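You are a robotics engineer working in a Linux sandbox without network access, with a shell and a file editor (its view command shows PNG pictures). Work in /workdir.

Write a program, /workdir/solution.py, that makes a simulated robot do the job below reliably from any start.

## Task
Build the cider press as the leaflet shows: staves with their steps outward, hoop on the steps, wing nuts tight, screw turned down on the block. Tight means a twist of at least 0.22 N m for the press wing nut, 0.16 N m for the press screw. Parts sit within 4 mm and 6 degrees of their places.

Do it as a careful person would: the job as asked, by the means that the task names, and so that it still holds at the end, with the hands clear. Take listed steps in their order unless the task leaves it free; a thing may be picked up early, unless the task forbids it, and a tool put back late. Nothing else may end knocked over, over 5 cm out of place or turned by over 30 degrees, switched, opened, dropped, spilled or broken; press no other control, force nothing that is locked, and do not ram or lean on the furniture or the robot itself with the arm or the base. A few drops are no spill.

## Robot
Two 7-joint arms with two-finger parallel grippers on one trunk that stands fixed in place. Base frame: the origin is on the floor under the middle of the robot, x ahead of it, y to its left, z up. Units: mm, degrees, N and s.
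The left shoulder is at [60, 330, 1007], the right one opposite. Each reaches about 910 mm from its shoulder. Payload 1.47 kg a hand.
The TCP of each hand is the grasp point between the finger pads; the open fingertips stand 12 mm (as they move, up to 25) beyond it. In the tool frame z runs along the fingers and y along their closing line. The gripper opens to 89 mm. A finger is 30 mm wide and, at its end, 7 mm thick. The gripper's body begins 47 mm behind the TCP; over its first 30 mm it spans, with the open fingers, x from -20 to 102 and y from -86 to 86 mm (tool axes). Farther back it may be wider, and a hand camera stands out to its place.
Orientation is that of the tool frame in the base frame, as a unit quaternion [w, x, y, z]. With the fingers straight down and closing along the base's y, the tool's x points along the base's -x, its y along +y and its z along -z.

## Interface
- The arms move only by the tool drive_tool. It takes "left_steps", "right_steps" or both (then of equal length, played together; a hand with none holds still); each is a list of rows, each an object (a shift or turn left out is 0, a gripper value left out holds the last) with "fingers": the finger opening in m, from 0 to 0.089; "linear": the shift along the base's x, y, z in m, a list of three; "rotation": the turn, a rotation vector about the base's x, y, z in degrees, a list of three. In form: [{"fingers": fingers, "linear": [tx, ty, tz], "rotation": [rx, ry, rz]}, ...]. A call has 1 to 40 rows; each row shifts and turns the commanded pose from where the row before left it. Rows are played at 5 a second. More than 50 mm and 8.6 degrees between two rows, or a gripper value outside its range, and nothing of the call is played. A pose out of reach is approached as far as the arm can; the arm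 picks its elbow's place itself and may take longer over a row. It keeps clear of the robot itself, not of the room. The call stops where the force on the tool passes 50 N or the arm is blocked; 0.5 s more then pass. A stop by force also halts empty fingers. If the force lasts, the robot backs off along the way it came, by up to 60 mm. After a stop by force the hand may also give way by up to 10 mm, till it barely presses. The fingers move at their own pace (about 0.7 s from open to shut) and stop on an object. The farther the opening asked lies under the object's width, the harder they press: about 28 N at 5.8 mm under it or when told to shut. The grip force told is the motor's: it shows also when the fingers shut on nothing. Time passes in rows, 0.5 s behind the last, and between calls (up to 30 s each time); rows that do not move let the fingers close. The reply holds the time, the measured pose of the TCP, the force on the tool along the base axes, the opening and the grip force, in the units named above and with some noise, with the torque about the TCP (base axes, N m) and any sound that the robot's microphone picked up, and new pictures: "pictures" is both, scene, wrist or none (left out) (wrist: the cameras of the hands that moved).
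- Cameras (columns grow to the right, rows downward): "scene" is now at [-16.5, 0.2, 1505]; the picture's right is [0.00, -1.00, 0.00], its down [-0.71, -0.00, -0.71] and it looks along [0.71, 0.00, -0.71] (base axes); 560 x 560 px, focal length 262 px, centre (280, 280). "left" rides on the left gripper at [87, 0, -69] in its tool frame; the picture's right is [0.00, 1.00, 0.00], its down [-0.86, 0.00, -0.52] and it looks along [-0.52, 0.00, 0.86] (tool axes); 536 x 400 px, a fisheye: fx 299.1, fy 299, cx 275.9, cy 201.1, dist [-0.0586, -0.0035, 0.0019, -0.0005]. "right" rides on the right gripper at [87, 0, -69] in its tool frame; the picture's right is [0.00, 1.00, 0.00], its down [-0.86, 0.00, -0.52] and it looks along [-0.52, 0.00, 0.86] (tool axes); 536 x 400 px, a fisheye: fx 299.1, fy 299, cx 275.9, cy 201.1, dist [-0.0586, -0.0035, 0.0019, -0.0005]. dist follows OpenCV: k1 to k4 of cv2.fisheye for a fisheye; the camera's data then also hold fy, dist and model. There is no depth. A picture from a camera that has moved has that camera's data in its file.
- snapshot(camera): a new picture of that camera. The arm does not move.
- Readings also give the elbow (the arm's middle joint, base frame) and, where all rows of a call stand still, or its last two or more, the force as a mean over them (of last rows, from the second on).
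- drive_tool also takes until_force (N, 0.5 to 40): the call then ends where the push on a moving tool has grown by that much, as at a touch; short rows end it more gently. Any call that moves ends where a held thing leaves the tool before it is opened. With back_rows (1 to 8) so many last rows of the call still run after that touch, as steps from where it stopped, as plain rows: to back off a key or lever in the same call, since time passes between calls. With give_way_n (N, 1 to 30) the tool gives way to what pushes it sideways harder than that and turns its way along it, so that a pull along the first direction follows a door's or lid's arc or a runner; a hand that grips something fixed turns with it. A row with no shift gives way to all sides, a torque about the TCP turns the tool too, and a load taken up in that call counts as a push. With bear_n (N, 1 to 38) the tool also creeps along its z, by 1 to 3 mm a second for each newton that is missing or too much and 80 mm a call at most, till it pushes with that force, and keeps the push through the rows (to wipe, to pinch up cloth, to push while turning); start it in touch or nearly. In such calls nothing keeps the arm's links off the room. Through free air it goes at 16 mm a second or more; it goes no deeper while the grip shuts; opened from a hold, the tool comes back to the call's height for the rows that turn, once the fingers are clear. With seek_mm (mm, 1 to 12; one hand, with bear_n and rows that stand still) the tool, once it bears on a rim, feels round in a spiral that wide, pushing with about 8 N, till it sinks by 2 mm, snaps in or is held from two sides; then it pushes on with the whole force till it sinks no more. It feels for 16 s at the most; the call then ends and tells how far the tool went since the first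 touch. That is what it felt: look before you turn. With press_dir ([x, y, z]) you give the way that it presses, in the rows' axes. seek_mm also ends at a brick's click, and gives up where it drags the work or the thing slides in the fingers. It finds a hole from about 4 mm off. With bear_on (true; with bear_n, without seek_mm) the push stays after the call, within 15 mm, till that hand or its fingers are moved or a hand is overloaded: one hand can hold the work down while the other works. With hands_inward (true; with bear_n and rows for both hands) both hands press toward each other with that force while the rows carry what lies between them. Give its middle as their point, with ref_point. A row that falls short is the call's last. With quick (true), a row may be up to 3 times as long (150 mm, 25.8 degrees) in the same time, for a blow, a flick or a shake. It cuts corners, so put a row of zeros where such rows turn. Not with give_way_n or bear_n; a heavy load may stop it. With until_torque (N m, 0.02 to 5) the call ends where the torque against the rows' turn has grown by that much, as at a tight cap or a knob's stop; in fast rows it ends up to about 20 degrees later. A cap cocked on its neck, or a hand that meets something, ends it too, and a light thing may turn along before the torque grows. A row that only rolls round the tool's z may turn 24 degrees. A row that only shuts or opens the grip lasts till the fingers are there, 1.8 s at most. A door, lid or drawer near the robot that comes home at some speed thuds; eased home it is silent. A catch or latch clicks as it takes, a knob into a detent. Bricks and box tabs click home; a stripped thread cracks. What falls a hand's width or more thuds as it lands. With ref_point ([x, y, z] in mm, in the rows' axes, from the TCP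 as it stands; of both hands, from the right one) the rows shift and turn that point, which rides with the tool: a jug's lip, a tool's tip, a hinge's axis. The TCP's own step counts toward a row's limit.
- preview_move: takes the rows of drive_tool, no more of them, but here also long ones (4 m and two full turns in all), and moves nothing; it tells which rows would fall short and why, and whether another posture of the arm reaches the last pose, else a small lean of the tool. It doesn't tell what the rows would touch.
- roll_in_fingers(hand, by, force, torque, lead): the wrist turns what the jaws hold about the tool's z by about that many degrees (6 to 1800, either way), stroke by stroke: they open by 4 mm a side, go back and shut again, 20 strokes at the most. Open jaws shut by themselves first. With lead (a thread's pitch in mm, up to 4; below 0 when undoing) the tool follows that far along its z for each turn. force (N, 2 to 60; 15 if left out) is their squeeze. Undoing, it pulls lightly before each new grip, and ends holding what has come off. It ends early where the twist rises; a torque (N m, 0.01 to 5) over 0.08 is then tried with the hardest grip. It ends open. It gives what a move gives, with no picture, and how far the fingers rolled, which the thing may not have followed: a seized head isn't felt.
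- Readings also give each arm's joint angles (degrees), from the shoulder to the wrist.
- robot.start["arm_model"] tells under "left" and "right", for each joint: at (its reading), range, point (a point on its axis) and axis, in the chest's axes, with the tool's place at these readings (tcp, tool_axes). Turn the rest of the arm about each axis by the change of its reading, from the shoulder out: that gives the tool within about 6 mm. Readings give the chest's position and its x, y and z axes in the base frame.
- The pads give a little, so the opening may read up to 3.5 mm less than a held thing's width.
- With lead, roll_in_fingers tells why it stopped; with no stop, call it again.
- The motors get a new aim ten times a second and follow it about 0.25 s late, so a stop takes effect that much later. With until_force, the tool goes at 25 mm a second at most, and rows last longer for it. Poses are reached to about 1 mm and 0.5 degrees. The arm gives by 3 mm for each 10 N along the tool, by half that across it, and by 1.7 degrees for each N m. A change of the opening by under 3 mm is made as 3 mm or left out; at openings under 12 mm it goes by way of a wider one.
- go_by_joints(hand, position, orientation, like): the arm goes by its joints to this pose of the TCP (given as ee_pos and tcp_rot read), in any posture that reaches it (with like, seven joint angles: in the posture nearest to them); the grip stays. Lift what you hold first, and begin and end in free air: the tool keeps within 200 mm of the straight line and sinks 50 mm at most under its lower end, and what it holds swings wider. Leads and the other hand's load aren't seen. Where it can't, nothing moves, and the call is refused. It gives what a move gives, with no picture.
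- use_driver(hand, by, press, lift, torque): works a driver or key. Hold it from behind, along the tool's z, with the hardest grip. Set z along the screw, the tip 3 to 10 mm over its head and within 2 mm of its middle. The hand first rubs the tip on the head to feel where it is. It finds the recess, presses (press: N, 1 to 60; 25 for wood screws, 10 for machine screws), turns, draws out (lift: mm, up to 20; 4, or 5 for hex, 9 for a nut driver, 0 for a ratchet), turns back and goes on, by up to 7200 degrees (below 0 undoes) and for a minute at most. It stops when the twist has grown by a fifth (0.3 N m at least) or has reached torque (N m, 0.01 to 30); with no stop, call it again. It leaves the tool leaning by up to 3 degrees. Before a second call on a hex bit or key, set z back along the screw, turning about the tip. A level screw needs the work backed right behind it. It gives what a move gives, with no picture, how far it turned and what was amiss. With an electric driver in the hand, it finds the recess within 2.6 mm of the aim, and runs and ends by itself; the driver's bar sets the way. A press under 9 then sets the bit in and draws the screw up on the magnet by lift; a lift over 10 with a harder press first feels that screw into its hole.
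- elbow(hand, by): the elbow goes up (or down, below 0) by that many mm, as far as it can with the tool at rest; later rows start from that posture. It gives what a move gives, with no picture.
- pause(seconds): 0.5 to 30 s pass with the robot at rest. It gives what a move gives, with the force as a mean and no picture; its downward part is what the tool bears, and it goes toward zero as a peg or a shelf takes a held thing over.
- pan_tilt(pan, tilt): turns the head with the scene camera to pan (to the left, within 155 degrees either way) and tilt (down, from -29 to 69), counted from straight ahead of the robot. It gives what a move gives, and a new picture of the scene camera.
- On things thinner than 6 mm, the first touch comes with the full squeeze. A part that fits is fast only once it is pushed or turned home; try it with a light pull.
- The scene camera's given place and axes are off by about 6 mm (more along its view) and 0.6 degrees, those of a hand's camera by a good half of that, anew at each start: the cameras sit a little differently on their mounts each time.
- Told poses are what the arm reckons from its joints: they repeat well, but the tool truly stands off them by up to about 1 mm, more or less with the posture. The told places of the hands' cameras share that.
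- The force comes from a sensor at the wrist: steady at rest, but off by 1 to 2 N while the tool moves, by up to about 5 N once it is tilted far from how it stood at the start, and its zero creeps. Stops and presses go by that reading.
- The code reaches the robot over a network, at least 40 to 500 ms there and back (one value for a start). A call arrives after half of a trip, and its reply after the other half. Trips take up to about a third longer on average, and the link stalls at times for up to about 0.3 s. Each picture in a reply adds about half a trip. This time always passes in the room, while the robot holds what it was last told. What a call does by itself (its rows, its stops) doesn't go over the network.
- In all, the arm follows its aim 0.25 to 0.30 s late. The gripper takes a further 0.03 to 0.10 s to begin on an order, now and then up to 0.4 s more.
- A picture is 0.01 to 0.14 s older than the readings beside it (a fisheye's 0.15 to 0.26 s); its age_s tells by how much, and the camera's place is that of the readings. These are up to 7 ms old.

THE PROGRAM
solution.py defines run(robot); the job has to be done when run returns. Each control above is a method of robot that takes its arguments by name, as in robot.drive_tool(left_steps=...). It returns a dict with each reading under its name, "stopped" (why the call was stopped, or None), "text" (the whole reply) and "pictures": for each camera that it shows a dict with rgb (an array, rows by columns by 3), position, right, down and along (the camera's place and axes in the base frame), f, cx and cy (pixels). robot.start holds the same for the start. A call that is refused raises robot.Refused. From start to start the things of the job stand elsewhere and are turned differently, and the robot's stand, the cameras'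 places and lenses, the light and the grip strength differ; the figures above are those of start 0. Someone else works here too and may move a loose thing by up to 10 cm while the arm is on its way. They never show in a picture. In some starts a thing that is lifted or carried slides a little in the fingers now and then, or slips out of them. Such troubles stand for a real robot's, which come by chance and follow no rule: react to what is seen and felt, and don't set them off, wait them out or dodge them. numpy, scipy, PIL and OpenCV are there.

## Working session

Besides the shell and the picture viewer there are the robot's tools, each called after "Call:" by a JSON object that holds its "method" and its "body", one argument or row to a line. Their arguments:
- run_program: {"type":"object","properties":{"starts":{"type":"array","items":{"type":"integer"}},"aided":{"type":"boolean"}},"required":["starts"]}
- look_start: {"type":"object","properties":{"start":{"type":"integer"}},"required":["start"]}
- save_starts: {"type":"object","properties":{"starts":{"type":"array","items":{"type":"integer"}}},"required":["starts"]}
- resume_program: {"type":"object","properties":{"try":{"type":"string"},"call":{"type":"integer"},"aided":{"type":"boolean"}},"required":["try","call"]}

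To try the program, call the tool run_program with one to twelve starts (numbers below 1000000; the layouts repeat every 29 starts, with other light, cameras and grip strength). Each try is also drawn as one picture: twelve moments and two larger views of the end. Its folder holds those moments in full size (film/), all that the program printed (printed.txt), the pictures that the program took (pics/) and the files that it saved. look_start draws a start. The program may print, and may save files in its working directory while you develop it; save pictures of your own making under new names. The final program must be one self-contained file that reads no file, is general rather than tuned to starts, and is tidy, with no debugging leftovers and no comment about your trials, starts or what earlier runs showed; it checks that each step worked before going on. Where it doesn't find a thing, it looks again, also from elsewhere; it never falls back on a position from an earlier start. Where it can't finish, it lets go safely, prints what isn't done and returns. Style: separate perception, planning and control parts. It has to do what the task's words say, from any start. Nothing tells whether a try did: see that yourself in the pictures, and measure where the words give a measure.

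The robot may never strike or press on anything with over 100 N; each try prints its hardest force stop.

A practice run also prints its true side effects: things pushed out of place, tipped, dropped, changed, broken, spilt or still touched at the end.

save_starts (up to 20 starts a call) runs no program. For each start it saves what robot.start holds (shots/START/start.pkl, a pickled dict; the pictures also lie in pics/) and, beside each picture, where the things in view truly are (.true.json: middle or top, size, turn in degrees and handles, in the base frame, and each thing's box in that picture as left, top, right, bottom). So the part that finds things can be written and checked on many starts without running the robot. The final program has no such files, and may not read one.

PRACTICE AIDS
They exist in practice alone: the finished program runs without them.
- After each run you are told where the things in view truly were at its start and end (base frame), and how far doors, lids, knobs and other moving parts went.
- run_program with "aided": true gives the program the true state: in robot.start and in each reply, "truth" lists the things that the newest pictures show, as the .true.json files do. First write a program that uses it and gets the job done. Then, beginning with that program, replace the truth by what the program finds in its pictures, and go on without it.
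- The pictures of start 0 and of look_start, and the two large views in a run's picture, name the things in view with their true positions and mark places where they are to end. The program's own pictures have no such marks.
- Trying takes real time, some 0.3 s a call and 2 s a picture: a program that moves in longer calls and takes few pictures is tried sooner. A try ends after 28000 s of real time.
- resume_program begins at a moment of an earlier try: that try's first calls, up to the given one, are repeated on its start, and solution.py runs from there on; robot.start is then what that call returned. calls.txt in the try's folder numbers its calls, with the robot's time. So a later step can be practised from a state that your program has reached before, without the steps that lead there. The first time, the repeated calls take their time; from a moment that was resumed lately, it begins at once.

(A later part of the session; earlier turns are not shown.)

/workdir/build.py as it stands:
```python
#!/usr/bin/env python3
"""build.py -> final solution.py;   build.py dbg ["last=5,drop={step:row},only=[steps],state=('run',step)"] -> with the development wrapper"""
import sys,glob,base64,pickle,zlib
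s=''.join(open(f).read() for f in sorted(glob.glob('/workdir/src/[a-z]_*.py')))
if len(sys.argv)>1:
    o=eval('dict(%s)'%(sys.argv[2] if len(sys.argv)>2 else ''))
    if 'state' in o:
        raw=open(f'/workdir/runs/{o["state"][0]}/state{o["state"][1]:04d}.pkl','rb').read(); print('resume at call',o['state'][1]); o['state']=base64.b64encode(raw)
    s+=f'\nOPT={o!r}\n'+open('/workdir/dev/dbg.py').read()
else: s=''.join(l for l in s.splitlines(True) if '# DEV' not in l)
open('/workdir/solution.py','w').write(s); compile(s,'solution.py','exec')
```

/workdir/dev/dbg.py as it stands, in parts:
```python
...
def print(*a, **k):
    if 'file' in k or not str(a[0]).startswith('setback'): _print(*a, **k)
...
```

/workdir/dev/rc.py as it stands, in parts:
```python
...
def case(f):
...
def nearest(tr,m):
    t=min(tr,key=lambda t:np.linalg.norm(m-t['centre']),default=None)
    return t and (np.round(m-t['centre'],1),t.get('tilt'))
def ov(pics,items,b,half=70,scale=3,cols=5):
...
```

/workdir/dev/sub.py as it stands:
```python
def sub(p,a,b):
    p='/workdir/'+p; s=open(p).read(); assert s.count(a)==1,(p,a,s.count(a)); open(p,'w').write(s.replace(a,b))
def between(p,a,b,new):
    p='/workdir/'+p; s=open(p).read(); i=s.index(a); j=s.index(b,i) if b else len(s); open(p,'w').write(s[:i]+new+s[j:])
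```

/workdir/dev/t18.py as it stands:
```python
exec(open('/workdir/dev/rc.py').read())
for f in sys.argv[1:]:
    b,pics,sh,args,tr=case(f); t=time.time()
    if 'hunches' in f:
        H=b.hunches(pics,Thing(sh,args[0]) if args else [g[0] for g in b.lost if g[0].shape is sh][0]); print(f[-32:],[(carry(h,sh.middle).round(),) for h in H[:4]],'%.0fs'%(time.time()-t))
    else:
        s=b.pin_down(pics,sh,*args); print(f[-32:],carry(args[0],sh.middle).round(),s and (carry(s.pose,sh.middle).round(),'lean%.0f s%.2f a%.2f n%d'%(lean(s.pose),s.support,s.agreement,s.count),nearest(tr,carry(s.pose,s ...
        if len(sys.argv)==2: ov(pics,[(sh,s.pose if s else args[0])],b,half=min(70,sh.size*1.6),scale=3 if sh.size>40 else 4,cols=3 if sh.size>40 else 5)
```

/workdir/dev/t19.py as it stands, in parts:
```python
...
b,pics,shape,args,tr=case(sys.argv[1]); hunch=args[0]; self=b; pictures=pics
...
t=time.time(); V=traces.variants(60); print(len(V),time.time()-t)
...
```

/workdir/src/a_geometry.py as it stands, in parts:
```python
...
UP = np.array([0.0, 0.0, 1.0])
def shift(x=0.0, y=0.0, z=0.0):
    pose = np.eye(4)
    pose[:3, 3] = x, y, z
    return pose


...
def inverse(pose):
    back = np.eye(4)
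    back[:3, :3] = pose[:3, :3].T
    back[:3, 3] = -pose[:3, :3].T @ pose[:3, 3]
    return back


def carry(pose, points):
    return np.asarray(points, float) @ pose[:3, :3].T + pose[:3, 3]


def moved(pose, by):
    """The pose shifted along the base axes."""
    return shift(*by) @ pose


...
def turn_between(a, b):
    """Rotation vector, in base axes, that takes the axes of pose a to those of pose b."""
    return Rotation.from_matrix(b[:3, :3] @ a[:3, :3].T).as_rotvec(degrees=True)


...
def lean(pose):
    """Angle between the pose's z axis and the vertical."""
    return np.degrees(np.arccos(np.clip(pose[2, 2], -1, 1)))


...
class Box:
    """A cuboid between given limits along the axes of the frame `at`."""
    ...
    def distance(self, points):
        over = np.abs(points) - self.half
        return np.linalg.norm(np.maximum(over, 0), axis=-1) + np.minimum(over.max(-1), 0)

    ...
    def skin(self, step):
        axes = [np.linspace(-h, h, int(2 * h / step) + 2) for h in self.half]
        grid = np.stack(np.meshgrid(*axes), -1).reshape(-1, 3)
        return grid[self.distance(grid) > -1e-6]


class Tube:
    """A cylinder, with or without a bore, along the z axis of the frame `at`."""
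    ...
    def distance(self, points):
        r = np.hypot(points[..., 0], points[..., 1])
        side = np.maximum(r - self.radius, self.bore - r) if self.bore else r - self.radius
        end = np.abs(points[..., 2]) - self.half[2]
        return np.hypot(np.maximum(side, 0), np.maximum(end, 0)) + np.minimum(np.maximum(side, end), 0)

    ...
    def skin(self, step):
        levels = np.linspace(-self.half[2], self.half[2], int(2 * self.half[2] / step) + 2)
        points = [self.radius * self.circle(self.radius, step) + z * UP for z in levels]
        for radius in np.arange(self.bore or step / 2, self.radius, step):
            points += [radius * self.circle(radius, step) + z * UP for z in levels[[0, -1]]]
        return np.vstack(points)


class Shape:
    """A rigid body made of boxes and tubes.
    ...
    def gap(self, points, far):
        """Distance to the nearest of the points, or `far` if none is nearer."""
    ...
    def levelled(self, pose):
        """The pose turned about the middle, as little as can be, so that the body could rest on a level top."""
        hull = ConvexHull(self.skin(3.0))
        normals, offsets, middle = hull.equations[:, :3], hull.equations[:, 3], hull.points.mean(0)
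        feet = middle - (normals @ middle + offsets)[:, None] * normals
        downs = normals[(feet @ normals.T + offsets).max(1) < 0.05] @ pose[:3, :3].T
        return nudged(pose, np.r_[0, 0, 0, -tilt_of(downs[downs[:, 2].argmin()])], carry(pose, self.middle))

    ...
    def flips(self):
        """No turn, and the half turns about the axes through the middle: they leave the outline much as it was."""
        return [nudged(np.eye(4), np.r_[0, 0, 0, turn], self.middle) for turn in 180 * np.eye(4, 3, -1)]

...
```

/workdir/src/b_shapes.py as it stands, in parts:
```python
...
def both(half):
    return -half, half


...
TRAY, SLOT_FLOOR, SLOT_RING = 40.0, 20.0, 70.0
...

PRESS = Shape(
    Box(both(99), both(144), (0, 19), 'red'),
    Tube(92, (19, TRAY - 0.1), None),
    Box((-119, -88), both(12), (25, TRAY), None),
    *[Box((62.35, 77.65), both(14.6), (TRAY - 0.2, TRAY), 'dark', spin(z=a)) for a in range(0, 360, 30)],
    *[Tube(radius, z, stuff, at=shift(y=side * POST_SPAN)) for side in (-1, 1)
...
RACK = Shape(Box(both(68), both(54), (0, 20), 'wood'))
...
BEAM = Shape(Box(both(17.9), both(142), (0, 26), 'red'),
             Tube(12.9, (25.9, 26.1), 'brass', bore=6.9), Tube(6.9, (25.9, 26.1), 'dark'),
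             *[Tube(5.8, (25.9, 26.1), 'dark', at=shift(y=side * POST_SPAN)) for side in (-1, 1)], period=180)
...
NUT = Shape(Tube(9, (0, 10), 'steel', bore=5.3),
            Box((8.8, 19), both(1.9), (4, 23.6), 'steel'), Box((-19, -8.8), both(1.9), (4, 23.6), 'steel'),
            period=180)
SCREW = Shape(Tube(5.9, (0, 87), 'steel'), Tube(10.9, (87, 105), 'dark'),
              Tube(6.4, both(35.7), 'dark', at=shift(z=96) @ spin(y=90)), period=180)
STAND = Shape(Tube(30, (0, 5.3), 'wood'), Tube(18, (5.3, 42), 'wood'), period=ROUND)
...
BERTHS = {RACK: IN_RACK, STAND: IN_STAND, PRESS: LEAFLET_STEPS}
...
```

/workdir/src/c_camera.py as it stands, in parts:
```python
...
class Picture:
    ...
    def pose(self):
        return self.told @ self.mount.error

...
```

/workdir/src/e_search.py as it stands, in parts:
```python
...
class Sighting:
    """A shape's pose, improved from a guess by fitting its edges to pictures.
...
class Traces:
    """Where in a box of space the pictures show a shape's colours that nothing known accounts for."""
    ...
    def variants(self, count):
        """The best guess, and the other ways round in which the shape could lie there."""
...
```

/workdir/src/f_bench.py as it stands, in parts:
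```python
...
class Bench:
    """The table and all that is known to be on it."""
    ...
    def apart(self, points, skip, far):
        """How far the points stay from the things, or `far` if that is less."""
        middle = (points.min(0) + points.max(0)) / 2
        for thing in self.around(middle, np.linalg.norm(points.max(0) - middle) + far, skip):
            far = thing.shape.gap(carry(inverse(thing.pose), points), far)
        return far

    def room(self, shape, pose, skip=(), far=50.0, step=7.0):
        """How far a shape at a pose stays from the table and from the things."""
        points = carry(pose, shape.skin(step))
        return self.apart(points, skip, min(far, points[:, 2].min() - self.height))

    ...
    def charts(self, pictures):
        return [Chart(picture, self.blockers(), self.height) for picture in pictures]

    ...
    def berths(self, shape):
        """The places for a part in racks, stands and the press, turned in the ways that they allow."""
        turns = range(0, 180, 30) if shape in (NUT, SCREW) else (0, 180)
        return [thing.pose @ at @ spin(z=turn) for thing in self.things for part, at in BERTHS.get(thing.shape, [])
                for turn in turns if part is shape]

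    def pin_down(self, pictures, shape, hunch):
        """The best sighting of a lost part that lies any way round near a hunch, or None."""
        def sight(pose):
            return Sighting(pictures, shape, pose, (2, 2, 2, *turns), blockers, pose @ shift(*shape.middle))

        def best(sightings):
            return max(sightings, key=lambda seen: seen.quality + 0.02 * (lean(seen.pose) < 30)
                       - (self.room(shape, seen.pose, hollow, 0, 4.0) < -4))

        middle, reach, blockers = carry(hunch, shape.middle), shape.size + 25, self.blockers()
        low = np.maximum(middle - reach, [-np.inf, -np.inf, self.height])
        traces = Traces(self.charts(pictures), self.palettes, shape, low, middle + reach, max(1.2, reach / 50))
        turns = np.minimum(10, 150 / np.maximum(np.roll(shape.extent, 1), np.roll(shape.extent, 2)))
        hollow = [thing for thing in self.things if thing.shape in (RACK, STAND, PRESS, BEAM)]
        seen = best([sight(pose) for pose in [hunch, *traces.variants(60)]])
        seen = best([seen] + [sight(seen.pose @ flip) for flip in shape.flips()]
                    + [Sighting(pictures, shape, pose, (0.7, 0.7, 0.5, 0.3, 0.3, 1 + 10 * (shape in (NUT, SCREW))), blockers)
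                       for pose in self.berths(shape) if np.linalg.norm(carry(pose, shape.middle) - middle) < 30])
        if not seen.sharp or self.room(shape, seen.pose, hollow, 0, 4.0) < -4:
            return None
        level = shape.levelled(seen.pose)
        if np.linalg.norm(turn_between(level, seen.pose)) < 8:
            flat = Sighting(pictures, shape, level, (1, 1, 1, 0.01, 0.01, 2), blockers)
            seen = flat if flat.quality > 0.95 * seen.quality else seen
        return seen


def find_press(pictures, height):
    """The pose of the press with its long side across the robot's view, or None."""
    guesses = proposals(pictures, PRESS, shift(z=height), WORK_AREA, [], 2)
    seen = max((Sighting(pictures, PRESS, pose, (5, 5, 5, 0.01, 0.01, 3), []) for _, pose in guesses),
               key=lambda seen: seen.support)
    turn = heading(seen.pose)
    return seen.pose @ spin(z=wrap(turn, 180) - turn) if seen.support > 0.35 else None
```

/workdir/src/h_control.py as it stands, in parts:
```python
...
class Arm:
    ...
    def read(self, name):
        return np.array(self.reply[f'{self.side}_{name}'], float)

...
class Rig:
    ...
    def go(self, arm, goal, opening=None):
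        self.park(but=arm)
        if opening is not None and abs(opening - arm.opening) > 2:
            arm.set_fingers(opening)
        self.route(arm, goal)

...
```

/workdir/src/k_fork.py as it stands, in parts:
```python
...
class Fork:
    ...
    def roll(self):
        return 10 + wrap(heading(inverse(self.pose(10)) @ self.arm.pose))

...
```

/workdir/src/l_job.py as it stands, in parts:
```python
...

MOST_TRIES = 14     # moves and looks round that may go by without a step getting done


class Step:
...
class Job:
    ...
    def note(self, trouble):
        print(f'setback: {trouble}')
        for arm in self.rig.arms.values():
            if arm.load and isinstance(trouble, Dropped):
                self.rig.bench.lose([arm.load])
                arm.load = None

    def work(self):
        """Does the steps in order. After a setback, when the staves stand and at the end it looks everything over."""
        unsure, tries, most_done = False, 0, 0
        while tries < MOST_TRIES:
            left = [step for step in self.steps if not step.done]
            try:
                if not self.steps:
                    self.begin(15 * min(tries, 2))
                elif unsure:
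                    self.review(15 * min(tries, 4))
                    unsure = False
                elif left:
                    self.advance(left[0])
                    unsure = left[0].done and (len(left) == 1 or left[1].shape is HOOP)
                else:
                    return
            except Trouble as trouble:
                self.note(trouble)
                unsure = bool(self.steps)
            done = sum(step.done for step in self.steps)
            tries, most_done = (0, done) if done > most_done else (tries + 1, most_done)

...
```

```bash
cd /workdir; grep -n "NUT" runs/028_start15/log.txt runs/028_start16/log.txt | cut -c1-200; head -14 runs/028_start15/log.txt | cut -c1-200; ls runs/028_start15 | grep NUT; ls runs/028_start16 | grep NUT; cat dev/rc.py
```

```text
runs/028_start15/log.txt:36:  42    81    see NUT 12 d [ 0.4 -0.6 -0.   0.   0.   1.6] s0.77 a0.42 n281 at [ 669.4 -351.6  752.1] lean0
runs/028_start15/log.txt:37:  42    81    see NUT 12 d [ 0.3 -0.3 -0.   0.  -0.   2.8] s0.78 a0.42 n422 at [664.8 425.7 752.1] lean0
runs/028_start15/log.txt:38:  42    81 restore NUT [664.8 425.7 752.1] lean0
runs/028_start15/log.txt:39:  42    81    see NUT 12 d [ 0.4 -0.6 -0.   0.   0.   1.6] s0.77 a0.42 n281 at [ 669.4 -351.6  752.1] lean0
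runs/028_start15/log.txt:40:  42    81    see NUT 12 d [ 0.3  0.9  0.   0.  -0.   4. ] s0.59 a0.37 n286 at [ 669.3 -351.6  752.1] lean0
runs/028_start15/log.txt:41:  42    81 restore NUT [ 669.4 -351.6  752.1] lean0
runs/028_start15/log.txt:113: 131   299    see NUT 12 d [ 0.2  0.3 -0.2  0.  -0.  -0. ] s0.79 a0.44 n406 at [664.9 426.  751.9] lean0
runs/028_start15/log.txt:114: 131   299    see NUT 12 d [-0.1  0.2  0.   0.   0.   0.3] s0.75 a0.42 n295 at [ 669.4 -351.4  752.1] lean0
runs/028_start15/log.txt:207: 256   572    see NUT 12 d [-0.   0.3 -0.5  0.  -0.  -0.2] s0.79 a0.42 n431 at [664.7 426.  751.6] lean0
runs/028_start15/log.txt:208: 256   572    see NUT 12 d [-0.1  0.3  0.1  0.   0.  -0.1] s0.75 a0.47 n305 at [ 669.3 -351.3  752.2] lean0
runs/028_start15/log.txt:270: 352   781    see NUT 12 d [ 0.1  0.2 -0.1 -0.  -0.  -0. ] s0.77 a0.39 n501 at [664.9 426.  751.9] lean0
runs/028_start15/log.txt:271: 352   781    see NUT 12 d [-0.2  0.1  0.1  0.  -0.  -0. ] s0.73 a0.42 n294 at [ 669.3 -351.6  752.1] lean0
runs/028_start15/log.txt:333: 452   995    see NUT 12 d [-0.1  0.4 -0.3 -0.  -0.  -0.5] s0.81 a0.38 n473 at [664.7 426.1 751.7] lean0
runs/028_start15/log.txt:334: 452   995    see NUT 12 d [-0.2 -0.4  0.2  0.  -0.  -0.7] s0.33 a0.14 n299 at [ 669.2 -352.   752.3] lean0
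runs/028_start15/log.txt:335: 452   995 lose NUT [ 669.4 -351.6  752.1]
runs/028_start15/log.txt:344: 470  1042  hunches NUT [array([ 665., -362.,  749.]), array([ 722., -222.,  748.]), array([642., -13., 754.])] 18s
runs/028_start15/log.txt:345: 485  1098  pin_down NUT None 12s
runs/028_start15/log.txt:346: 500  1139  pin_down NUT None 13s
runs/028_start15/log.txt:347: 518  1185  pin_down NUT (array([639.8,  17.5, 755.1]), 'lean58 s0.55 q0.25') 12s
runs/028_start15/log.txt:348: 518  1185 restore NUT [639.8  17.5 755.1] lean58
runs/028_start16/log.txt:36:  42    77    see NUT 12 d [-0.3  0.7  0.   0.   0.   0.7] s0.74 a0.53 n287 at [ 691.2 -344.3  752.2] lean0
runs/028_start16/log.txt:37:  42    77    see NUT 12 d [-0.1  0.6 -0.  -0.  -0.   0.4] s0.67 a0.58 n344 at [587.9 348.6 752.2] lean0
runs/028_start16/log.txt:38:  42    77 restore NUT [ 691.2 -344.3  752.2] lean0
runs/028_start16/log.txt:39:  42    77    see NUT 12 d [-0.1  0.6 -0.  -0.  -0.   0.4] s0.67 a0.58 n344 at [587.9 348.6 752.2] lean0
runs/028_start16/log.txt:40:  42    77    see NUT 12 d [ 0.1 -1.   0.  -0.   0.  -5.2] s0.53 a0.54 n316 at [588.1 348.5 752.2] lean0
runs/028_start16/log.txt:41:  42    77 restore NUT [587.9 348.6 752.2] lean0
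runs/028_start16/log.txt:118: 127   271    see NUT 12 d [-0.2 -0.   0.1 -0.   0.  -0.1] s0.67 a0.50 n291 at [ 691.  -344.3  752.4] lean0
runs/028_start16/log.txt:119: 127   271    see NUT 12 d [-0.2  0.3 -0.2 -0.   0.   0.9] s0.68 a0.59 n318 at [587.7 348.9 752. ] lean0
runs/028_start16/log.txt:188: 229   500    see NUT 12 d [-0.3 -0.2  0.1  0.   0.   0.6] s0.70 a0.53 n315 at [ 690.9 -344.4  752.3] lean0
runs/028_start16/log.txt:189: 229   500    see NUT 12 d [ 0.2 -0.2 -0.2  0.   0.   1.6] s0.73 a0.55 n239 at [588.1 348.4 752. ] lean0
runs/028_start16/log.txt:260: 332   716    see NUT 12 d [-0.2 -0.4  0.   0.  -0.   0.5] s0.50 a0.27 n553 at [ 691.1 -344.7  752.3] lean0
runs/028_start16/log.txt:261: 332   716    see NUT 12 d [-0.1  0.3 -0.2 -0.   0.   0.8] s0.69 a0.59 n322 at [587.8 348.8 752.1] lean0
runs/028_start16/log.txt:320: 448   961    see NUT 12 d [-0.3 -0.4  0.   0.  -0.   0.3] s0.67 a0.45 n367 at [ 690.9 -344.7  752.2] lean0
runs/028_start16/log.txt:321: 448   961    see NUT 12 d [ 0.1 -0.1 -0.1  0.  -0.  -0.9] s0.72 a0.56 n393 at [587.9 348.5 752.2] lean0
runs/028_start16/log.txt:365: 524  1104    see NUT 12 d [-0.2 -0.1 -0.1  0.  -0.  -0.3] s0.71 a0.53 n350 at [ 691.1 -344.4  752.2] lean0
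runs/028_start16/log.txt:366: 524  1104    see NUT 12 d [ 0.7  1.5  0.  -0.   0.   0.4] s0.35 a0.21 n410 at [588.6 350.  752.3] lean0
runs/028_start16/log.txt:367: 524  1104 lose NUT [587.9 348.6 752.2]
runs/028_start16/log.txt:380: 557  1191  hunches NUT [array([590., 348., 751.])] 17s
runs/028_start16/log.txt:381: 572  1239  pin_down NUT None 12s
runs/028_start16/log.txt:382: 572  1239  reviewed; lost ['NUT']
runs/028_start16/log.txt:406: 622  1326    see NUT 12 d [-0.4  0.1 -0.2 -0.  -0.  -0.3] s0.67 a0.50 n445 at [ 690.8 -344.2  752. ] lean0
runs/028_start16/log.txt:416: 622  1326  hunches NUT [array([584., 350., 752.])] 19s
runs/028_start16/log.txt:417: 640  1375  pin_down NUT None 9s
runs/028_start16/log.txt:421: 655  1422  reviewed; lost ['NUT']
runs/028_start16/log.txt:446: 703  1505    see NUT 12 d [-0.3  0.2  0.2 -0.   0.  -0.3] s0.67 a0.54 n347 at [ 690.9 -344.1  752.5] lean0
runs/028_start16/log.txt:456: 703  1505  hunches NUT [array([639.,  17., 747.])] 12s
runs/028_start16/log.txt:460: 721  1552  pin_down NUT None 17s
runs/028_start16/log.txt:479: 736  1552  reviewed; lost ['NUT']
  18    36    see PRESS 6 d [-1.6  0.6 -6.3  0.  -0.   0. ] s0.46 a0.47 n4717 at [730.4  10.6 854.7] lean0
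  18    36    see PRESS 6 d [-2.7 -1.9 -3.  -0.  -0.   1.1] s0.17 a0.17 n4509 at [614.3   8.  858. ] lean0
  42    81    see LEAFLET 12 d [-3.3 -0.6  0.   0.   0.  -1.6] s0.85 a0.98 n3591 at [1064.2   16.8  871.7] lean0
  42    81    see LEAFLET 12 d [ -6.1 -10.7  -0.   -0.    0.   -4.2] s0.13 a0.51 n2653 at [890.6  72.2 871.7] lean0
  42    81    see LEAFLET 12 d [ 0.8 -3.1  0.   0.   0.  -1.6] s0.67 a0.94 n3591 at [1063.3  -20.8  871.7] lean0
  42    81    see LEAFLET 12 d [ 2.7  3.6  0.   0.   0.  -1.6] s0.66 a0.95 n3596 at [1065.2   46.   871.7] lean0
  42    81 restore LEAFLET [1064.2   16.8  871.7] lean0
  42    81    see BEAM 12 d [ 0.9 -1.3  0.  -0.   0.   0.9] s0.87 a0.65 n3342 at [547.9  -6.3 753.3] lean0
  42    81    see BEAM 12 d [ 1.2 -1.2  0.  -0.   0.   0.9] s0.40 a0.44 n3445 at [548.2 -31.2 753.3] lean0
  42    81    see BEAM 12 d [ 0.4 -1.3 -0.  -0.  -0.   0.9] s0.41 a0.46 n3386 at [547.4  18.7 753.3] lean0
  42    81    see BEAM 12 d [ 1.6 -0.5  0.   0.   0.   0.9] s0.34 a0.41 n3333 at [548.6 -55.5 753.3] lean0
  42    81 restore BEAM [547.9  -6.3 753.3] lean0
  42    81    see HOOP 12 d [ 1.6 -1.4 -0.  -0.   0.  -3.5] s0.72 a0.78 n2635 at [848.3 317.9 751.3] lean0
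  42    81    see HOOP 12 d [ 1.6 -1.5 -0.  -0.   0.  -1.6] s0.61 a0.60 n2632 at [848.2 317.9 751.3] lean0
r0470_hunches_NUT_9.pkl
r0485_pin_down_NUT_10.pkl
r0500_pin_down_NUT_11.pkl
r0518_pin_down_NUT_12.pkl
r0518_pin_down_NUT_12_0.jpg
r0518_pin_down_NUT_12_1.jpg
r0518_pin_down_NUT_12_2.jpg
r0518_pin_down_NUT_12_3.jpg
r0518_pin_down_NUT_12_4.jpg
r0557_hunches_NUT_15.pkl
r0572_pin_down_NUT_16.pkl
r0622_hunches_NUT_17.pkl
r0640_pin_down_NUT_18.pkl
r0703_hunches_NUT_21.pkl
r0721_pin_down_NUT_22.pkl
# offline recovery cases
exec(open('/workdir/dev/pv.py').read())
import zlib
N={v:k for k,v in list(globals().items()) if isinstance(v,Shape)}
def unpack(d):
    G = globals(); b = Bench(d['things'][0][1], [])
    for n, p, f, h in d['things'][1:]: t = Thing(G[n], p); t.fitted = f; b.things.append(t)
    for t, (n, p, f, h) in zip(b.things, d['things']): t.holder = h and b.things[h]
    for g in d['lost']:
        ts = [Thing(G[n], p) for n, p in g]; b.lost.append(ts)
        for t in ts[1:]: t.holder = ts[0]
    b.palettes = {k and G[k]: np.float64(v) / 100 for k, v in d['palettes'].items()}
    return b
def ld(f): return pickle.loads(zlib.decompress(open(f,'rb').read()))
def case(f):
    d=ld(f); pics=[]
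    for p in d['pics']:
        m=Mount(); vars(m).update(p['mount']); q=Picture(p['data'],m,p['opening']); q.raw=np.asarray(p['data']['rgb']); pics.append(q)
    tr={}
    for ts in d['truth'] or []:
        for t in (ts['things'] if isinstance(ts,dict) else ts):
            if 'centre' in t: tr[tuple(np.round(np.array(t['centre'])/4))]=t
    return unpack(d['bench']),pics,globals()[d['shape']],d['args'],list(tr.values())
def nearest(tr,m):
    t=min(tr,key=lambda t:np.linalg.norm(m-t['centre']),default=None)
    return t and (np.round(m-t['centre'],1),t.get('tilt'))
def ov(pics,items,b,half=70,scale=3,cols=5):
    ims=[]
    for p in pics:
        im=cv2.resize(p.raw[:,:,::-1],None,fx=scale,fy=scale,interpolation=cv2.INTER_CUBIC)
        for shape,pose in items:
            o=Outline(p,shape,pose,p.hand()+b.blockers()); L=inverse(p.pose)@pose
            if len(o.points)>3:
                o.match(L,2); good=(np.abs(o.misses(L))<.9)&(o.strength>.3)
                for q,g in zip(o.project(L)[0],good): cv2.circle(im,tuple(int(v) for v in np.rint(((q+.5)*scale-.5)*8)),8,(255,255,0) if g else (255,0,255),-1,cv2.LINE_AA,3)
        c=(p.project(carry(items[0][1],items[0][0].middle))*scale).astype(int); h=int(half*scale); im=np.pad(im,((h,h),(h,h),(0,0)))
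        ims.append(im[max(c[1],0):c[1]+2*h,max(c[0],0):c[0]+2*h])
    sheet(ims,cols)
```

View /workdir/runs/028_start15/film.png

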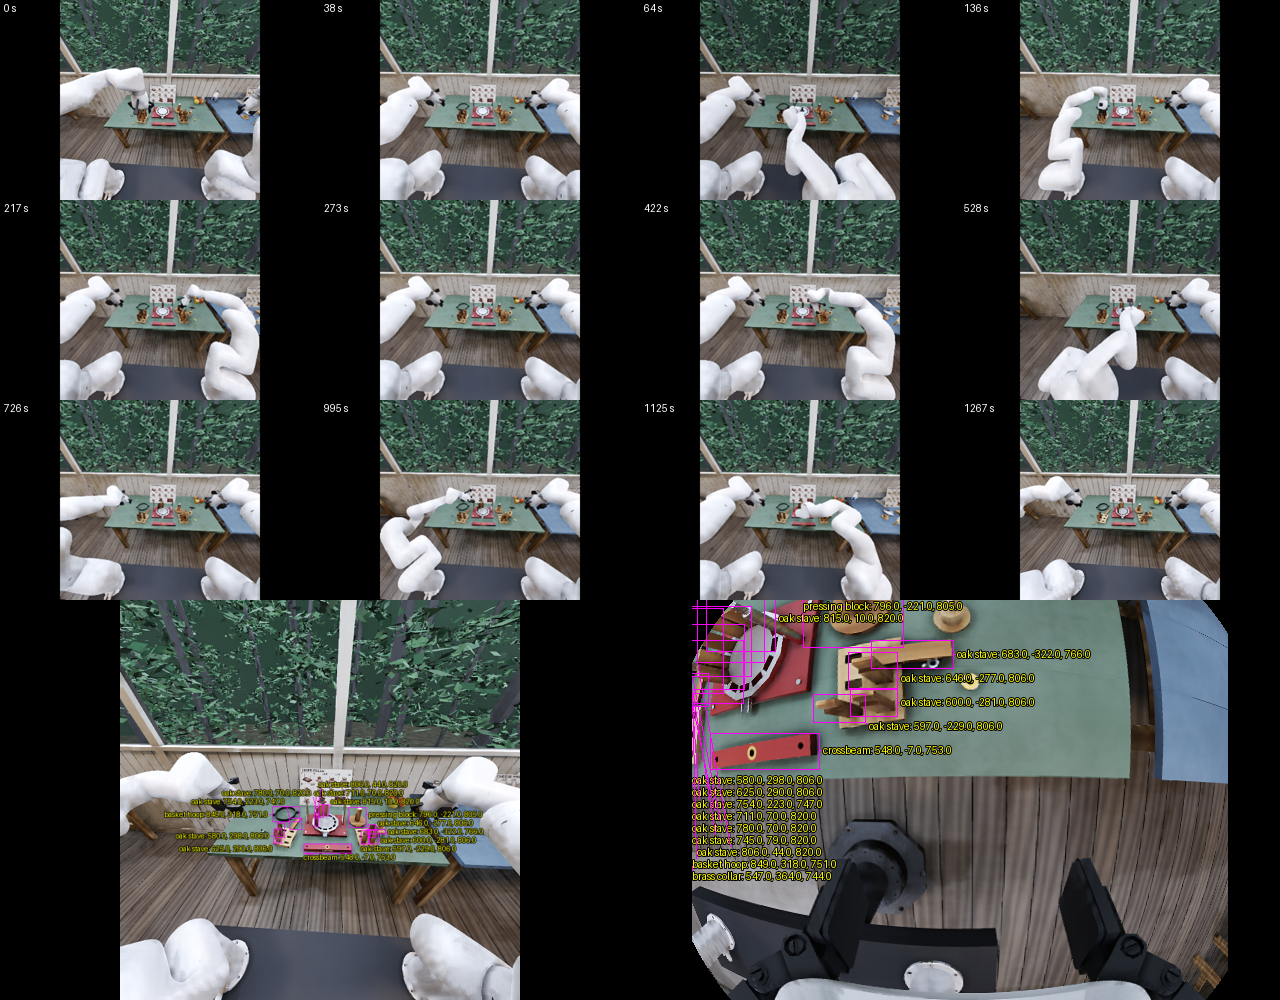

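```bash
cd /workdir; python3 dev/t18.py runs/028_start15/r0518_pin_down_NUT_12.pkl; ls -t v | head -2
```

```text
tart15/r0518_pin_down_NUT_12.pkl [642. -13. 754.] None 11s
a.png
b.png
```

```bash
cd /workdir; python3 - <<'E'
exec(open('/workdir/dev/rc.py').read())
b,pics,sh,args,tr=case('runs/028_start15/r0518_pin_down_NUT_12.pkl')
ov(pics,[(Shape(Box((-119, -88), both(12), (25, TRAY), 'steel')),b.press.pose)],Bench(shift(z=-500),[]),half=50,scale=4,cols=3)
print(b.press.pose[:3,3])
E
```

```text
[744.39   9.85 740.27]
```

View /workdir/v/a.png

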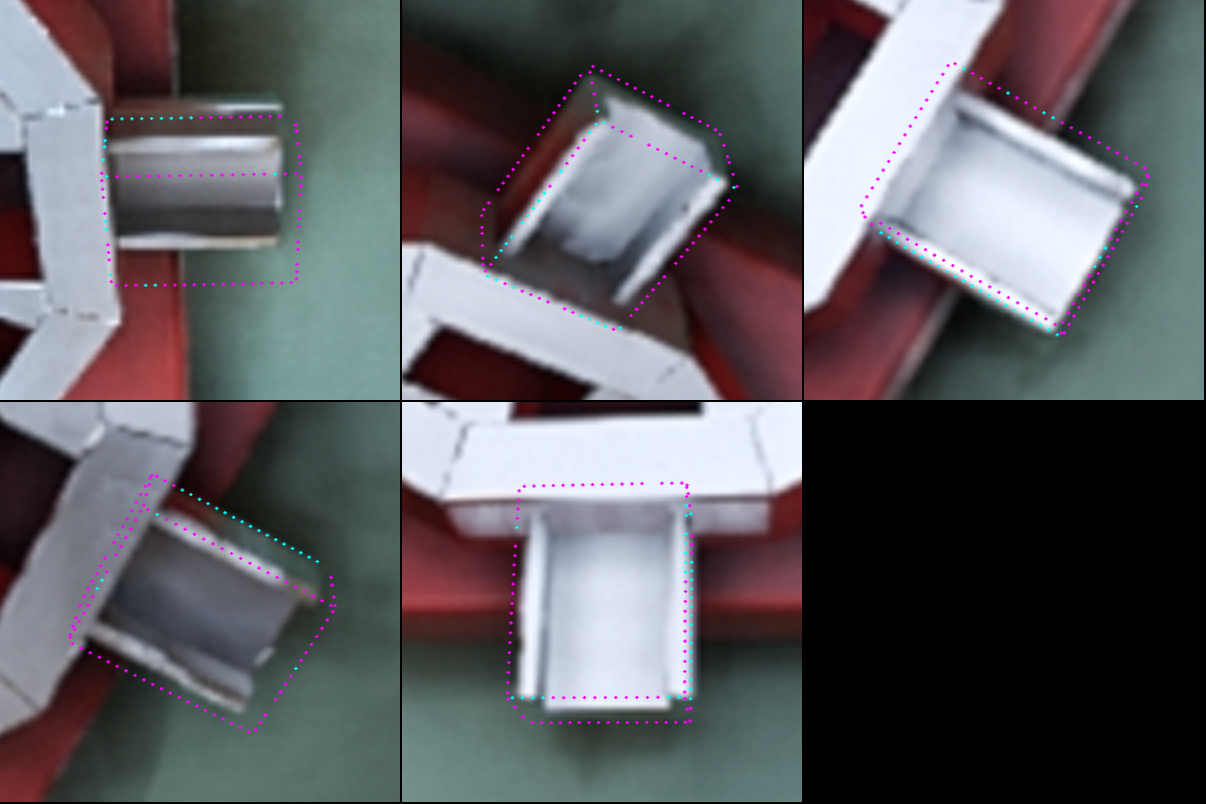

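```bash
cd /workdir; python3 - <<'E'
exec(open('/workdir/dev/rc.py').read())
b,pics,sh,args,tr=case('runs/028_start15/r0518_pin_down_NUT_12.pkl')
ov(pics,[(Shape(Box((-118, -90), both(11), (21, 32), 'steel')),b.press.pose)],Bench(shift(z=-500),[]),half=45,scale=3,cols=5)
E
sed -n '/^class Shape/,$p' src/a_geometry.py
```

```text
class Shape:
    """A rigid body made of boxes and tubes.

    Of a plain one a camera sees only the outline. A turn about z by the period leaves it as it was.
    """

    def __init__(self, *pieces, plain=False, period=360):
        self.pieces, self.plain, self.period = pieces, plain, period
        self.into = [inverse(piece.pose) for piece in pieces]
        corners = np.array([carry(piece.pose, piece.half * list(itertools.product((-1, 1), repeat=3))) for piece in pieces])
        self.lows, self.highs = corners.min(1), corners.max(1)
        self.middle, self.extent = (self.highs.max(0) + self.lows.min(0)) / 2, (self.highs.max(0) - self.lows.min(0)) / 2
        self.size = np.linalg.norm(corners - self.middle, axis=-1).max()
        self.skins = {}

    def skin(self, step=6.0):
        """Points all over the surface, about one step apart, and up to twice that on large pieces."""
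        if step not in self.skins:
            points = np.vstack([carry(piece.pose, piece.skin(step * np.clip(np.median(piece.half) / 15, 1, 2)))
                                for piece in self.pieces])
            self.skins[step] = points[self.distance(points) > -1]
        return self.skins[step]

    def gap(self, points, far):
        """Distance to the nearest of the points, or `far` if none is nearer."""
        points = points[(np.abs(points - self.middle) < self.extent + max(far, 0)).all(1)]
        if len(points):
            apart = np.maximum(points.min(0) - self.highs, self.lows - points.max(0)).max(1)
            for k in np.argsort(apart):
                if apart[k] < max(far, 0):
                    far = min(far, self.pieces[k].distance(carry(self.into[k], points)).min())
        return far

    def levelled(self, pose):
        """The pose turned about the middle, as little as can be, so that the body could rest on a level top."""
        hull = ConvexHull(self.skin(3.0))
        normals, offsets, middle = hull.equations[:, :3], hull.equations[:, 3], hull.points.mean(0)
        feet = middle - (normals @ middle + offsets)[:, None] * normals
        downs = normals[(feet @ normals.T + offsets).max(1) < 0.05] @ pose[:3, :3].T
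        return nudged(pose, np.r_[0, 0, 0, -tilt_of(downs[downs[:, 2].argmin()])], carry(pose, self.middle))

    def rest(self, pose):
        """The levelled pose, resting on z = 0 with its middle over the origin."""
        pose = self.levelled(pose)
        return moved(pose, -np.r_[carry(pose, self.middle)[:2], carry(pose, self.skin(3.0))[:, 2].min()])

    def flips(self):
        """No turn, and the half turns about the axes through the middle: they leave the outline much as it was."""
        return [nudged(np.eye(4), np.r_[0, 0, 0, turn], self.middle) for turn in 180 * np.eye(4, 3, -1)]

    def placed(self, pose):
        """The pieces, set at a pose, to build a larger shape from."""
        pieces = [copy.copy(piece) for piece in self.pieces]
        for piece in pieces:
            piece.pose = pose @ piece.pose
        return pieces

    def distance(self, points):
        return np.min([piece.distance(carry(into, points)) for piece, into in zip(self.pieces, self.into)], axis=0)

    def hit(self, eye, rays):
        """Distance to the body along each of the unit rays, and what it is made of there."""
        depth, stuff = np.full(len(rays), np.inf), np.full(len(rays), '', object)
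        to_middle = self.middle - eye
        close = np.flatnonzero(to_middle @ to_middle - (rays @ to_middle) ** 2 < self.size ** 2)
        if len(close):
            each = np.array([piece.hit(carry(into, eye), rays[close] @ into[:3, :3].T)
                             for piece, into in zip(self.pieces, self.into)])
            depth[close] = each.min(0)
            stuff[close] = np.array([piece.stuff for piece in self.pieces], object)[each.argmin(0)]
        return depth, stuff

    def edges(self, eye, step):
        """Points and directions of the edges; pieces of no stuff take up room but show none."""
        points, along = [], []
        for piece, into in zip(self.pieces, self.into):
            if piece.stuff:
                p, d = piece.edges(carry(into, eye), step)
                points.append(carry(piece.pose, p))
                along.append(d @ piece.pose[:3, :3].T)
        return np.vstack(points), np.vstack(along)
```

View /workdir/v/a.png

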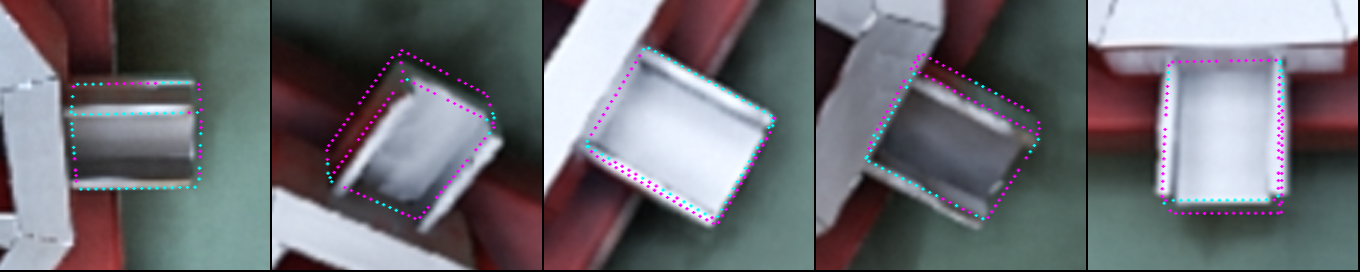

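```bash
cd /workdir; python3 - <<'E'
exec(open('dev/sub.py').read())
sub('src/b_shapes.py','''PRESS = Shape(
    Box(both(99), both(144), (0, 19), 'red'),
    Tube(92, (19, TRAY - 0.1), None),
    Box((-119, -88), both(12), (25, TRAY), None),
''','''FOOT_AND_SPOUT = Shape(Box(both(99), both(144), (0, 19), 'red'), Box((-119, -88), both(12.5), (20, 34), None))
PRESS = Shape(
    *FOOT_AND_SPOUT.pieces, Tube(92, (19, TRAY - 0.1), None),
''')
between('src/f_bench.py','    def pin_down(self','def find_press','''    def clashes(self, shape, pose):
        """Whether a shape at a pose would reach into something solid; the shapes of holders lack their holes."""
        hollow = [thing for thing in self.things if thing.shape in (RACK, STAND, PRESS, BEAM)]
        foot = FOOT_AND_SPOUT.gap(carry(inverse(self.press.pose) @ pose, shape.skin(4.0)), 0)
        return min(foot, self.room(shape, pose, hollow, 0, 4.0)) < -4

    def settled(self, shape, pose):
        """The pose raised or lowered a little to rest on what is under it; as it is, if nothing is near."""
        clear = [rise for rise in np.arange(-6, 6.1, 0.5) if self.room(shape, moved(pose, rise * UP), (), 1, 3.0) > -0.3]
        return moved(pose, clear[0] * UP) if clear and clear[0] > -6 else pose

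    def pin_down(self, pictures, shape, hunch):
        """The best sighting of a lost part that lies any way round near a hunch, or None."""
        def sight(pose):
            return Sighting(pictures, shape, pose, (2, 2, 2, *turns), blockers, pose @ shift(*shape.middle))

        def best(sightings):
            return max(sightings, key=lambda seen: seen.quality + 0.02 * (lean(seen.pose) < 30) - self.clashes(shape, seen.pose))

        middle, reach, blockers = carry(hunch, shape.middle), shape.size + 25, self.blockers()
        low = np.maximum(middle - reach, [-np.inf, -np.inf, self.height])
        traces = Traces(self.charts(pictures), self.palettes, shape, low, middle + reach, max(1.2, reach / 50))
        turns = np.minimum(10, 150 / np.maximum(np.roll(shape.extent, 1), np.roll(shape.extent, 2)))
        seen = best([sight(pose) for pose in [hunch, *traces.variants(60)]])
        seen = best([seen] + [sight(seen.pose @ flip) for flip in shape.flips()]
                    + [Sighting(pictures, shape, pose, (0.7, 0.7, 0.5, 0.3, 0.3, 1 + 10 * (shape in (NUT, SCREW))), blockers)
                       for pose in self.berths(shape) if np.linalg.norm(carry(pose, shape.middle) - middle) < 30])
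        if not seen.sharp or self.clashes(shape, seen.pose):
            return None
        level = shape.levelled(seen.pose)
        if np.linalg.norm(turn_between(level, seen.pose)) < 8:
            for pose, rise, share in ((level, 1, 0.95), (self.settled(shape, level), 0.1, 0.8)):
                flat = Sighting(pictures, shape, pose, (1, 1, rise, 0.01, 0.01, 2), blockers)
                seen = flat if flat.quality > share * seen.quality else seen
        return seen


''')
E
grep -n "def between" -A8 dev/sub.py; sed -n '/def pin_down/,/^def find_press/p' src/f_bench.py | tail -8; ./build.py; python3 dev/t18.py runs/028_start11/r0672_pin_down_STAVE*.pkl runs/028_start11/r0767_pin_down_STAVE*.pkl runs/028_start11/r0454_pin_down_STAVE*.pkl runs/028_start12/r0147_pin_down_STAVE*.pkl runs/028_start12/r0354_pin_down_STAVE*.pkl  runs/028_start13/r0641_pin_down_STAVE*.pkl runs/028_start14/r0529_pin_down_STAVE*.pkl runs/028_start14/r0262_pin_down_STAVE*.pkl runs/028_start16/r0247_pin_down_STAVE*.pkl runs/028_start13/r0254_pin_down_STAVE*.pkl
```

```text
3:def between(p,a,b,new):
4-    p='/workdir/'+p; s=open(p).read(); i=s.index(a); j=s.index(b,i) if b else len(s); open(p,'w').write(s[:i]+new+s[j:])
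        if np.linalg.norm(turn_between(level, seen.pose)) < 8:
            for pose, rise, share in ((level, 1, 0.95), (self.settled(shape, level), 0.1, 0.8)):
                flat = Sighting(pictures, shape, pose, (1, 1, rise, 0.01, 0.01, 2), blockers)
                seen = flat if flat.quality > share * seen.quality else seen
        return seen


def find_press(pictures, height):
rt11/r0672_pin_down_STAVE_22.pkl [ 656. -229.  827.] (array([ 653., -232.,  805.]), 'lean180 s0.45 a0.94 n490', (array([ -2.6,   0.4, -15.4]), 0)) 12s
rt11/r0767_pin_down_STAVE_27.pkl [ 656. -231.  824.] (array([ 654., -232.,  821.]), 'lean0 s0.43 a0.94 n738', (array([-2.5,  0.6,  0.6]), 0)) 12s
rt11/r0454_pin_down_STAVE_13.pkl [578. 130. 747.] (array([580., 128., 746.]), 'lean90 s0.61 a0.92 n985', (array([-0.2,  1.5, -0.6]), 90)) 14s
art12/r0147_pin_down_STAVE_2.pkl [ 577. -170.  813.] (array([ 578., -188.,  820.]), 'lean0 s0.54 a0.91 n776', (array([1. , 0.2, 0. ]), 0)) 13s
art12/r0354_pin_down_STAVE_6.pkl [ 603. -143.  801.] (array([ 602., -119.,  773.]), 'lean84 s0.60 a0.95 n956', (array([ 0.7, -0.7, -0.2]), 84)) 13s
rt13/r0641_pin_down_STAVE_23.pkl [ 632. -204.  798.] (array([ 634., -205.,  819.]), 'lean0 s0.55 a0.93 n876', (array([-1.1,  0.2, -0.5]), 0)) 13s
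rt14/r0529_pin_down_STAVE_15.pkl [ 659. -243.  815.] (array([ 660., -244.,  820.]), 'lean0 s0.51 a0.97 n810', (array([ 0.4,  0.7, -0.1]), 0)) 12s
art14/r0262_pin_down_STAVE_5.pkl [640. 215. 816.] (array([640., 224., 808.]), 'lean0 s0.64 a0.93 n578', (array([0.2, 0.5, 1.7]), 0)) 13s
art16/r0247_pin_down_STAVE_4.pkl [666. 225. 820.] (array([667., 230., 805.]), 'lean0 s0.67 a0.72 n601', (array([ 0.9, -0.6, -1.4]), 0)) 14s
art13/r0254_pin_down_STAVE_5.pkl [644. 210. 815.] (array([646., 219., 804.]), 'lean0 s0.66 a0.93 n590', (array([ 1.6, -0.1, -1.9]), 0)) 13s
```

```bash
cd /workdir; python3 - <<'E'
exec(open('dev/sub.py').read())
sub('src/b_shapes.py','''FOOT_AND_SPOUT = Shape(Box(both(99), both(144), (0, 19), 'red'), Box((-119, -88), both(12.5), (20, 34), None))
PRESS = Shape(
    *FOOT_AND_SPOUT.pieces, Tube(92, (19, TRAY - 0.1), None),
''','''PRESS = Shape(
    Box(both(99), both(144), (0, 19), 'red'),
    Tube(92, (19, TRAY - 0.1), None),
    Box((-119, -88), both(12.5), (20, 34), None),
''')
between('src/f_bench.py','    def clashes(self','    def settled','''    def clashes(self, shape, pose):
        """Whether a shape at a pose would reach into something solid; a holder has holes where its parts go."""
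        points = carry(pose, shape.skin(4.0))
        holders = [thing for thing in self.things if thing.shape in BERTHS or thing.shape is BEAM]
        for part, at in [(part, thing.pose @ at) for thing in holders for part, at in BERTHS.get(thing.shape, [])]:
            points = points[part.distance(carry(inverse(at), points)) > 4.5]
        return self.room(shape, pose, holders, 0, 4.0) < -4 or (len(points) > 0 and self.apart(points, (), 0) < -4)

''')
sub('src/l_job.py','''            except Trouble as trouble:
                self.note(trouble)
                unsure = bool(self.steps)''','''            except SETBACKS as trouble:
                self.note(trouble)
                unsure = bool(self.steps)''')
sub('src/l_job.py','''            except Trouble as trouble:
                self.note(trouble)
        left =''','''            except SETBACKS as trouble:
                self.note(trouble)
        left =''')
sub('src/l_job.py','''without a step getting done
''','''without a step getting done
SETBACKS = (Trouble, ValueError, IndexError, np.linalg.LinAlgError)     # a fit fails where a picture shows too little
''')
E
./build.py; (python3 dev/t18.py runs/028_start11/r0672_pin_down_STAVE*.pkl runs/028_start11/r0303_pin_down_STAVE*.pkl runs/028_start11/r0318_pin_down_STAVE*.pkl runs/028_start11/r0472_pin_down_STAVE*.pkl runs/028_start11/r0490_pin_down_STAVE*.pkl runs/028_start13/r0407_pin_down_STAVE*.pkl  runs/028_start13/r0425_pin_down_STAVE*.pkl > /tmp/a.txt &  python3 dev/t18.py runs/028_start13/r0538_pin_down_STAVE*.pkl runs/028_start16/r0350_pin_down_STAVE*.pkl runs/028_start16/r0368_pin_down_STAVE*.pkl runs/028_start16/r0557_pin_down_STAVE*.pkl runs/028_start16/r0736_pin_down_STAVE*.pkl runs/028_start16/r0542_pin_down_STAVE*.pkl runs/028_start16/r0247_pin_down_STAVE*.pkl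 ; wait; cat /tmp/a.txt) | sed 's/array//g'
```

```text
rt13/r0538_pin_down_STAVE_18.pkl [ 662. -241.  810.] (([ 666., -236.,  809.]), 'lean31 s0.62 a0.91 n383', (([-0. , -0.8, -0.2]), 31)) 14s
art16/r0350_pin_down_STAVE_6.pkl [ 672. -228.  812.] (([ 671., -274.,  808.]), 'lean11 s0.51 a0.93 n588', (([0.2, 1.1, 0.8]), 12)) 18s
art16/r0368_pin_down_STAVE_8.pkl [ 673. -230.  810.] (([ 672., -231.,  809.]), 'lean28 s0.58 a0.94 n774', (([-0.1,  0.4, -0.6]), 27)) 19s
rt16/r0557_pin_down_STAVE_14.pkl [605. 281. 820.] (([610., 283., 814.]), 'lean9 s0.45 a0.92 n693', (([-0.5,  0.4,  7.6]), 9)) 17s
rt16/r0736_pin_down_STAVE_24.pkl [610. 275. 812.] (([604., 300., 799.]), 'lean32 s0.43 a0.87 n243', (([-6.9, 17.4, -7.1]), 9)) 13s
rt16/r0542_pin_down_STAVE_12.pkl [608. 285. 817.] (([624., 330., 774.]), 'lean90 s0.53 a0.94 n861', (([ 2.7, -3.5,  1.1]), 91)) 16s
art16/r0247_pin_down_STAVE_4.pkl [666. 225. 820.] (([667., 230., 805.]), 'lean0 s0.67 a0.72 n601', (([ 0.9, -0.6, -1.4]), 0)) 20s
rt11/r0672_pin_down_STAVE_22.pkl [ 656. -229.  827.] (([ 653., -232.,  827.]), 'lean0 s0.42 a0.92 n703', (([-2.7,  0.5,  6.8]), 0)) 17s
art11/r0303_pin_down_STAVE_6.pkl [566. 202. 832.] (([566., 224., 813.]), 'lean9 s0.44 a0.90 n647', (([-0.3,  0.9,  6.7]), 10)) 16s
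art11/r0318_pin_down_STAVE_8.pkl [602. 204. 809.] (([594., 236., 808.]), 'lean35 s0.65 a0.98 n872', (([-0.1,  0.8, -0.6]), 34)) 18s
rt11/r0472_pin_down_STAVE_15.pkl [600. 226. 817.] (([602., 235., 811.]), 'lean25 s0.53 a0.99 n772', (([-0.8,  0.9, -1.5]), 25)) 18s
rt11/r0490_pin_down_STAVE_17.pkl [586. 276. 794.] (([588., 276., 806.]), 'lean9 s0.58 a0.97 n739', (([0.2, 0.9, 0.3]), 10)) 18s
rt13/r0407_pin_down_STAVE_11.pkl [ 670. -235.  809.] (([ 683., -274.,  804.]), 'lean11 s0.55 a0.98 n668', (([-1.3, -0.8, -3. ]), 12)) 18s
rt13/r0425_pin_down_STAVE_13.pkl [ 669. -235.  808.] (([ 671., -233.,  807.]), 'lean29 s0.54 a0.94 n733', (([-0.9, -0.2, -1.8]), 29)) 17s
```

```bash
cd /workdir; cat > /tmp/t.py <<'E'
exec(open('/workdir/dev/rc.py').read())
for f in sys.argv[1:]:
    b,pics,sh,args,tr=case(f)
    s=b.pin_down(pics,sh,*args); turns = np.minimum(10, 150 / np.maximum(np.roll(sh.extent, 1), np.roll(sh.extent, 2)))
    print(f[-32:], '%.2f'%s.quality)
    for k in (-14,-7,-4,0,4,7):
        p=s.pose@shift(z=k); t=Sighting(pics,sh,p,(2,2,2,*turns),b.blockers(),p@shift(*sh.middle))
        print('  ',k,'q%.2f s%.2f n%d'%(t.quality,t.support,t.count),nearest(tr,carry(t.pose,sh.middle))[0], b.clashes(sh,t.pose))
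E
python3 /tmp/t.py runs/028_start11/r0672_pin_down_STAVE*.pkl runs/028_start11/r0303_pin_down_STAVE*.pkl > /tmp/a.txt & python3 /tmp/t.py runs/028_start16/r0557_pin_down_STAVE*.pkl runs/028_start13/r0407_pin_down_STAVE*.pkl; wait; cat /tmp/a.txt
```

```text
rt16/r0557_pin_down_STAVE_14.pkl 0.42
   -14 q0.59 s0.63 n587 [ 0.9  0.4 -0.7] False
   -7 q0.59 s0.63 n586 [ 0.9  0.4 -0.6] False
   -4 q0.58 s0.61 n586 [ 0.9  0.4 -0.6] False
   0 q0.40 s0.43 n713 [-0.6  0.4  7.6] False
   4 q0.41 s0.45 n691 [-0.5  0.4  7.7] False
   7 q0.32 s0.36 n752 [-2.2  0.5 12.9] False
rt13/r0407_pin_down_STAVE_11.pkl 0.54
   -14 q0.40 s0.41 n578 [ -2.    2.  -17.5] True
   -7 q0.46 s0.47 n620 [ -1.5   0.6 -10.1] True
   -4 q0.53 s0.54 n668 [-1.3 -0.8 -3. ] False
   0 q0.53 s0.54 n669 [-1.3 -0.8 -3. ] False
   4 q0.53 s0.55 n674 [-1.3 -1.  -2.3] False
   7 q0.53 s0.54 n662 [-1.3 -1.2 -1.4] False
rt11/r0672_pin_down_STAVE_22.pkl 0.38
   -14 q0.46 s0.49 n618 [-2.4  0.6 -5.7] True
   -7 q0.47 s0.50 n734 [-2.6  0.6  0.1] False
   -4 q0.44 s0.47 n691 [-2.7  0.5  4.3] False
   0 q0.48 s0.52 n768 [-2.1  0.5  6.8] False
   4 q0.47 s0.51 n771 [-2.1  0.5  6.8] False
   7 q0.36 s0.40 n818 [-2.2  0.5 14.8] False
art11/r0303_pin_down_STAVE_6.pkl 0.40
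   -14 q0.43 s0.46 n562 [ 2.   0.5 -7.5] False
   -7 q0.50 s0.54 n601 [ 0.5  0.6 -0.9] False
   -4 q0.50 s0.54 n601 [ 0.5  0.6 -0.9] False
   0 q0.39 s0.43 n644 [-0.3  0.9  6.7] False
   4 q0.38 s0.42 n677 [-0.   0.8  6.8] False
   7 q0.34 s0.38 n744 [ 0.4  1.  10.1] False
```

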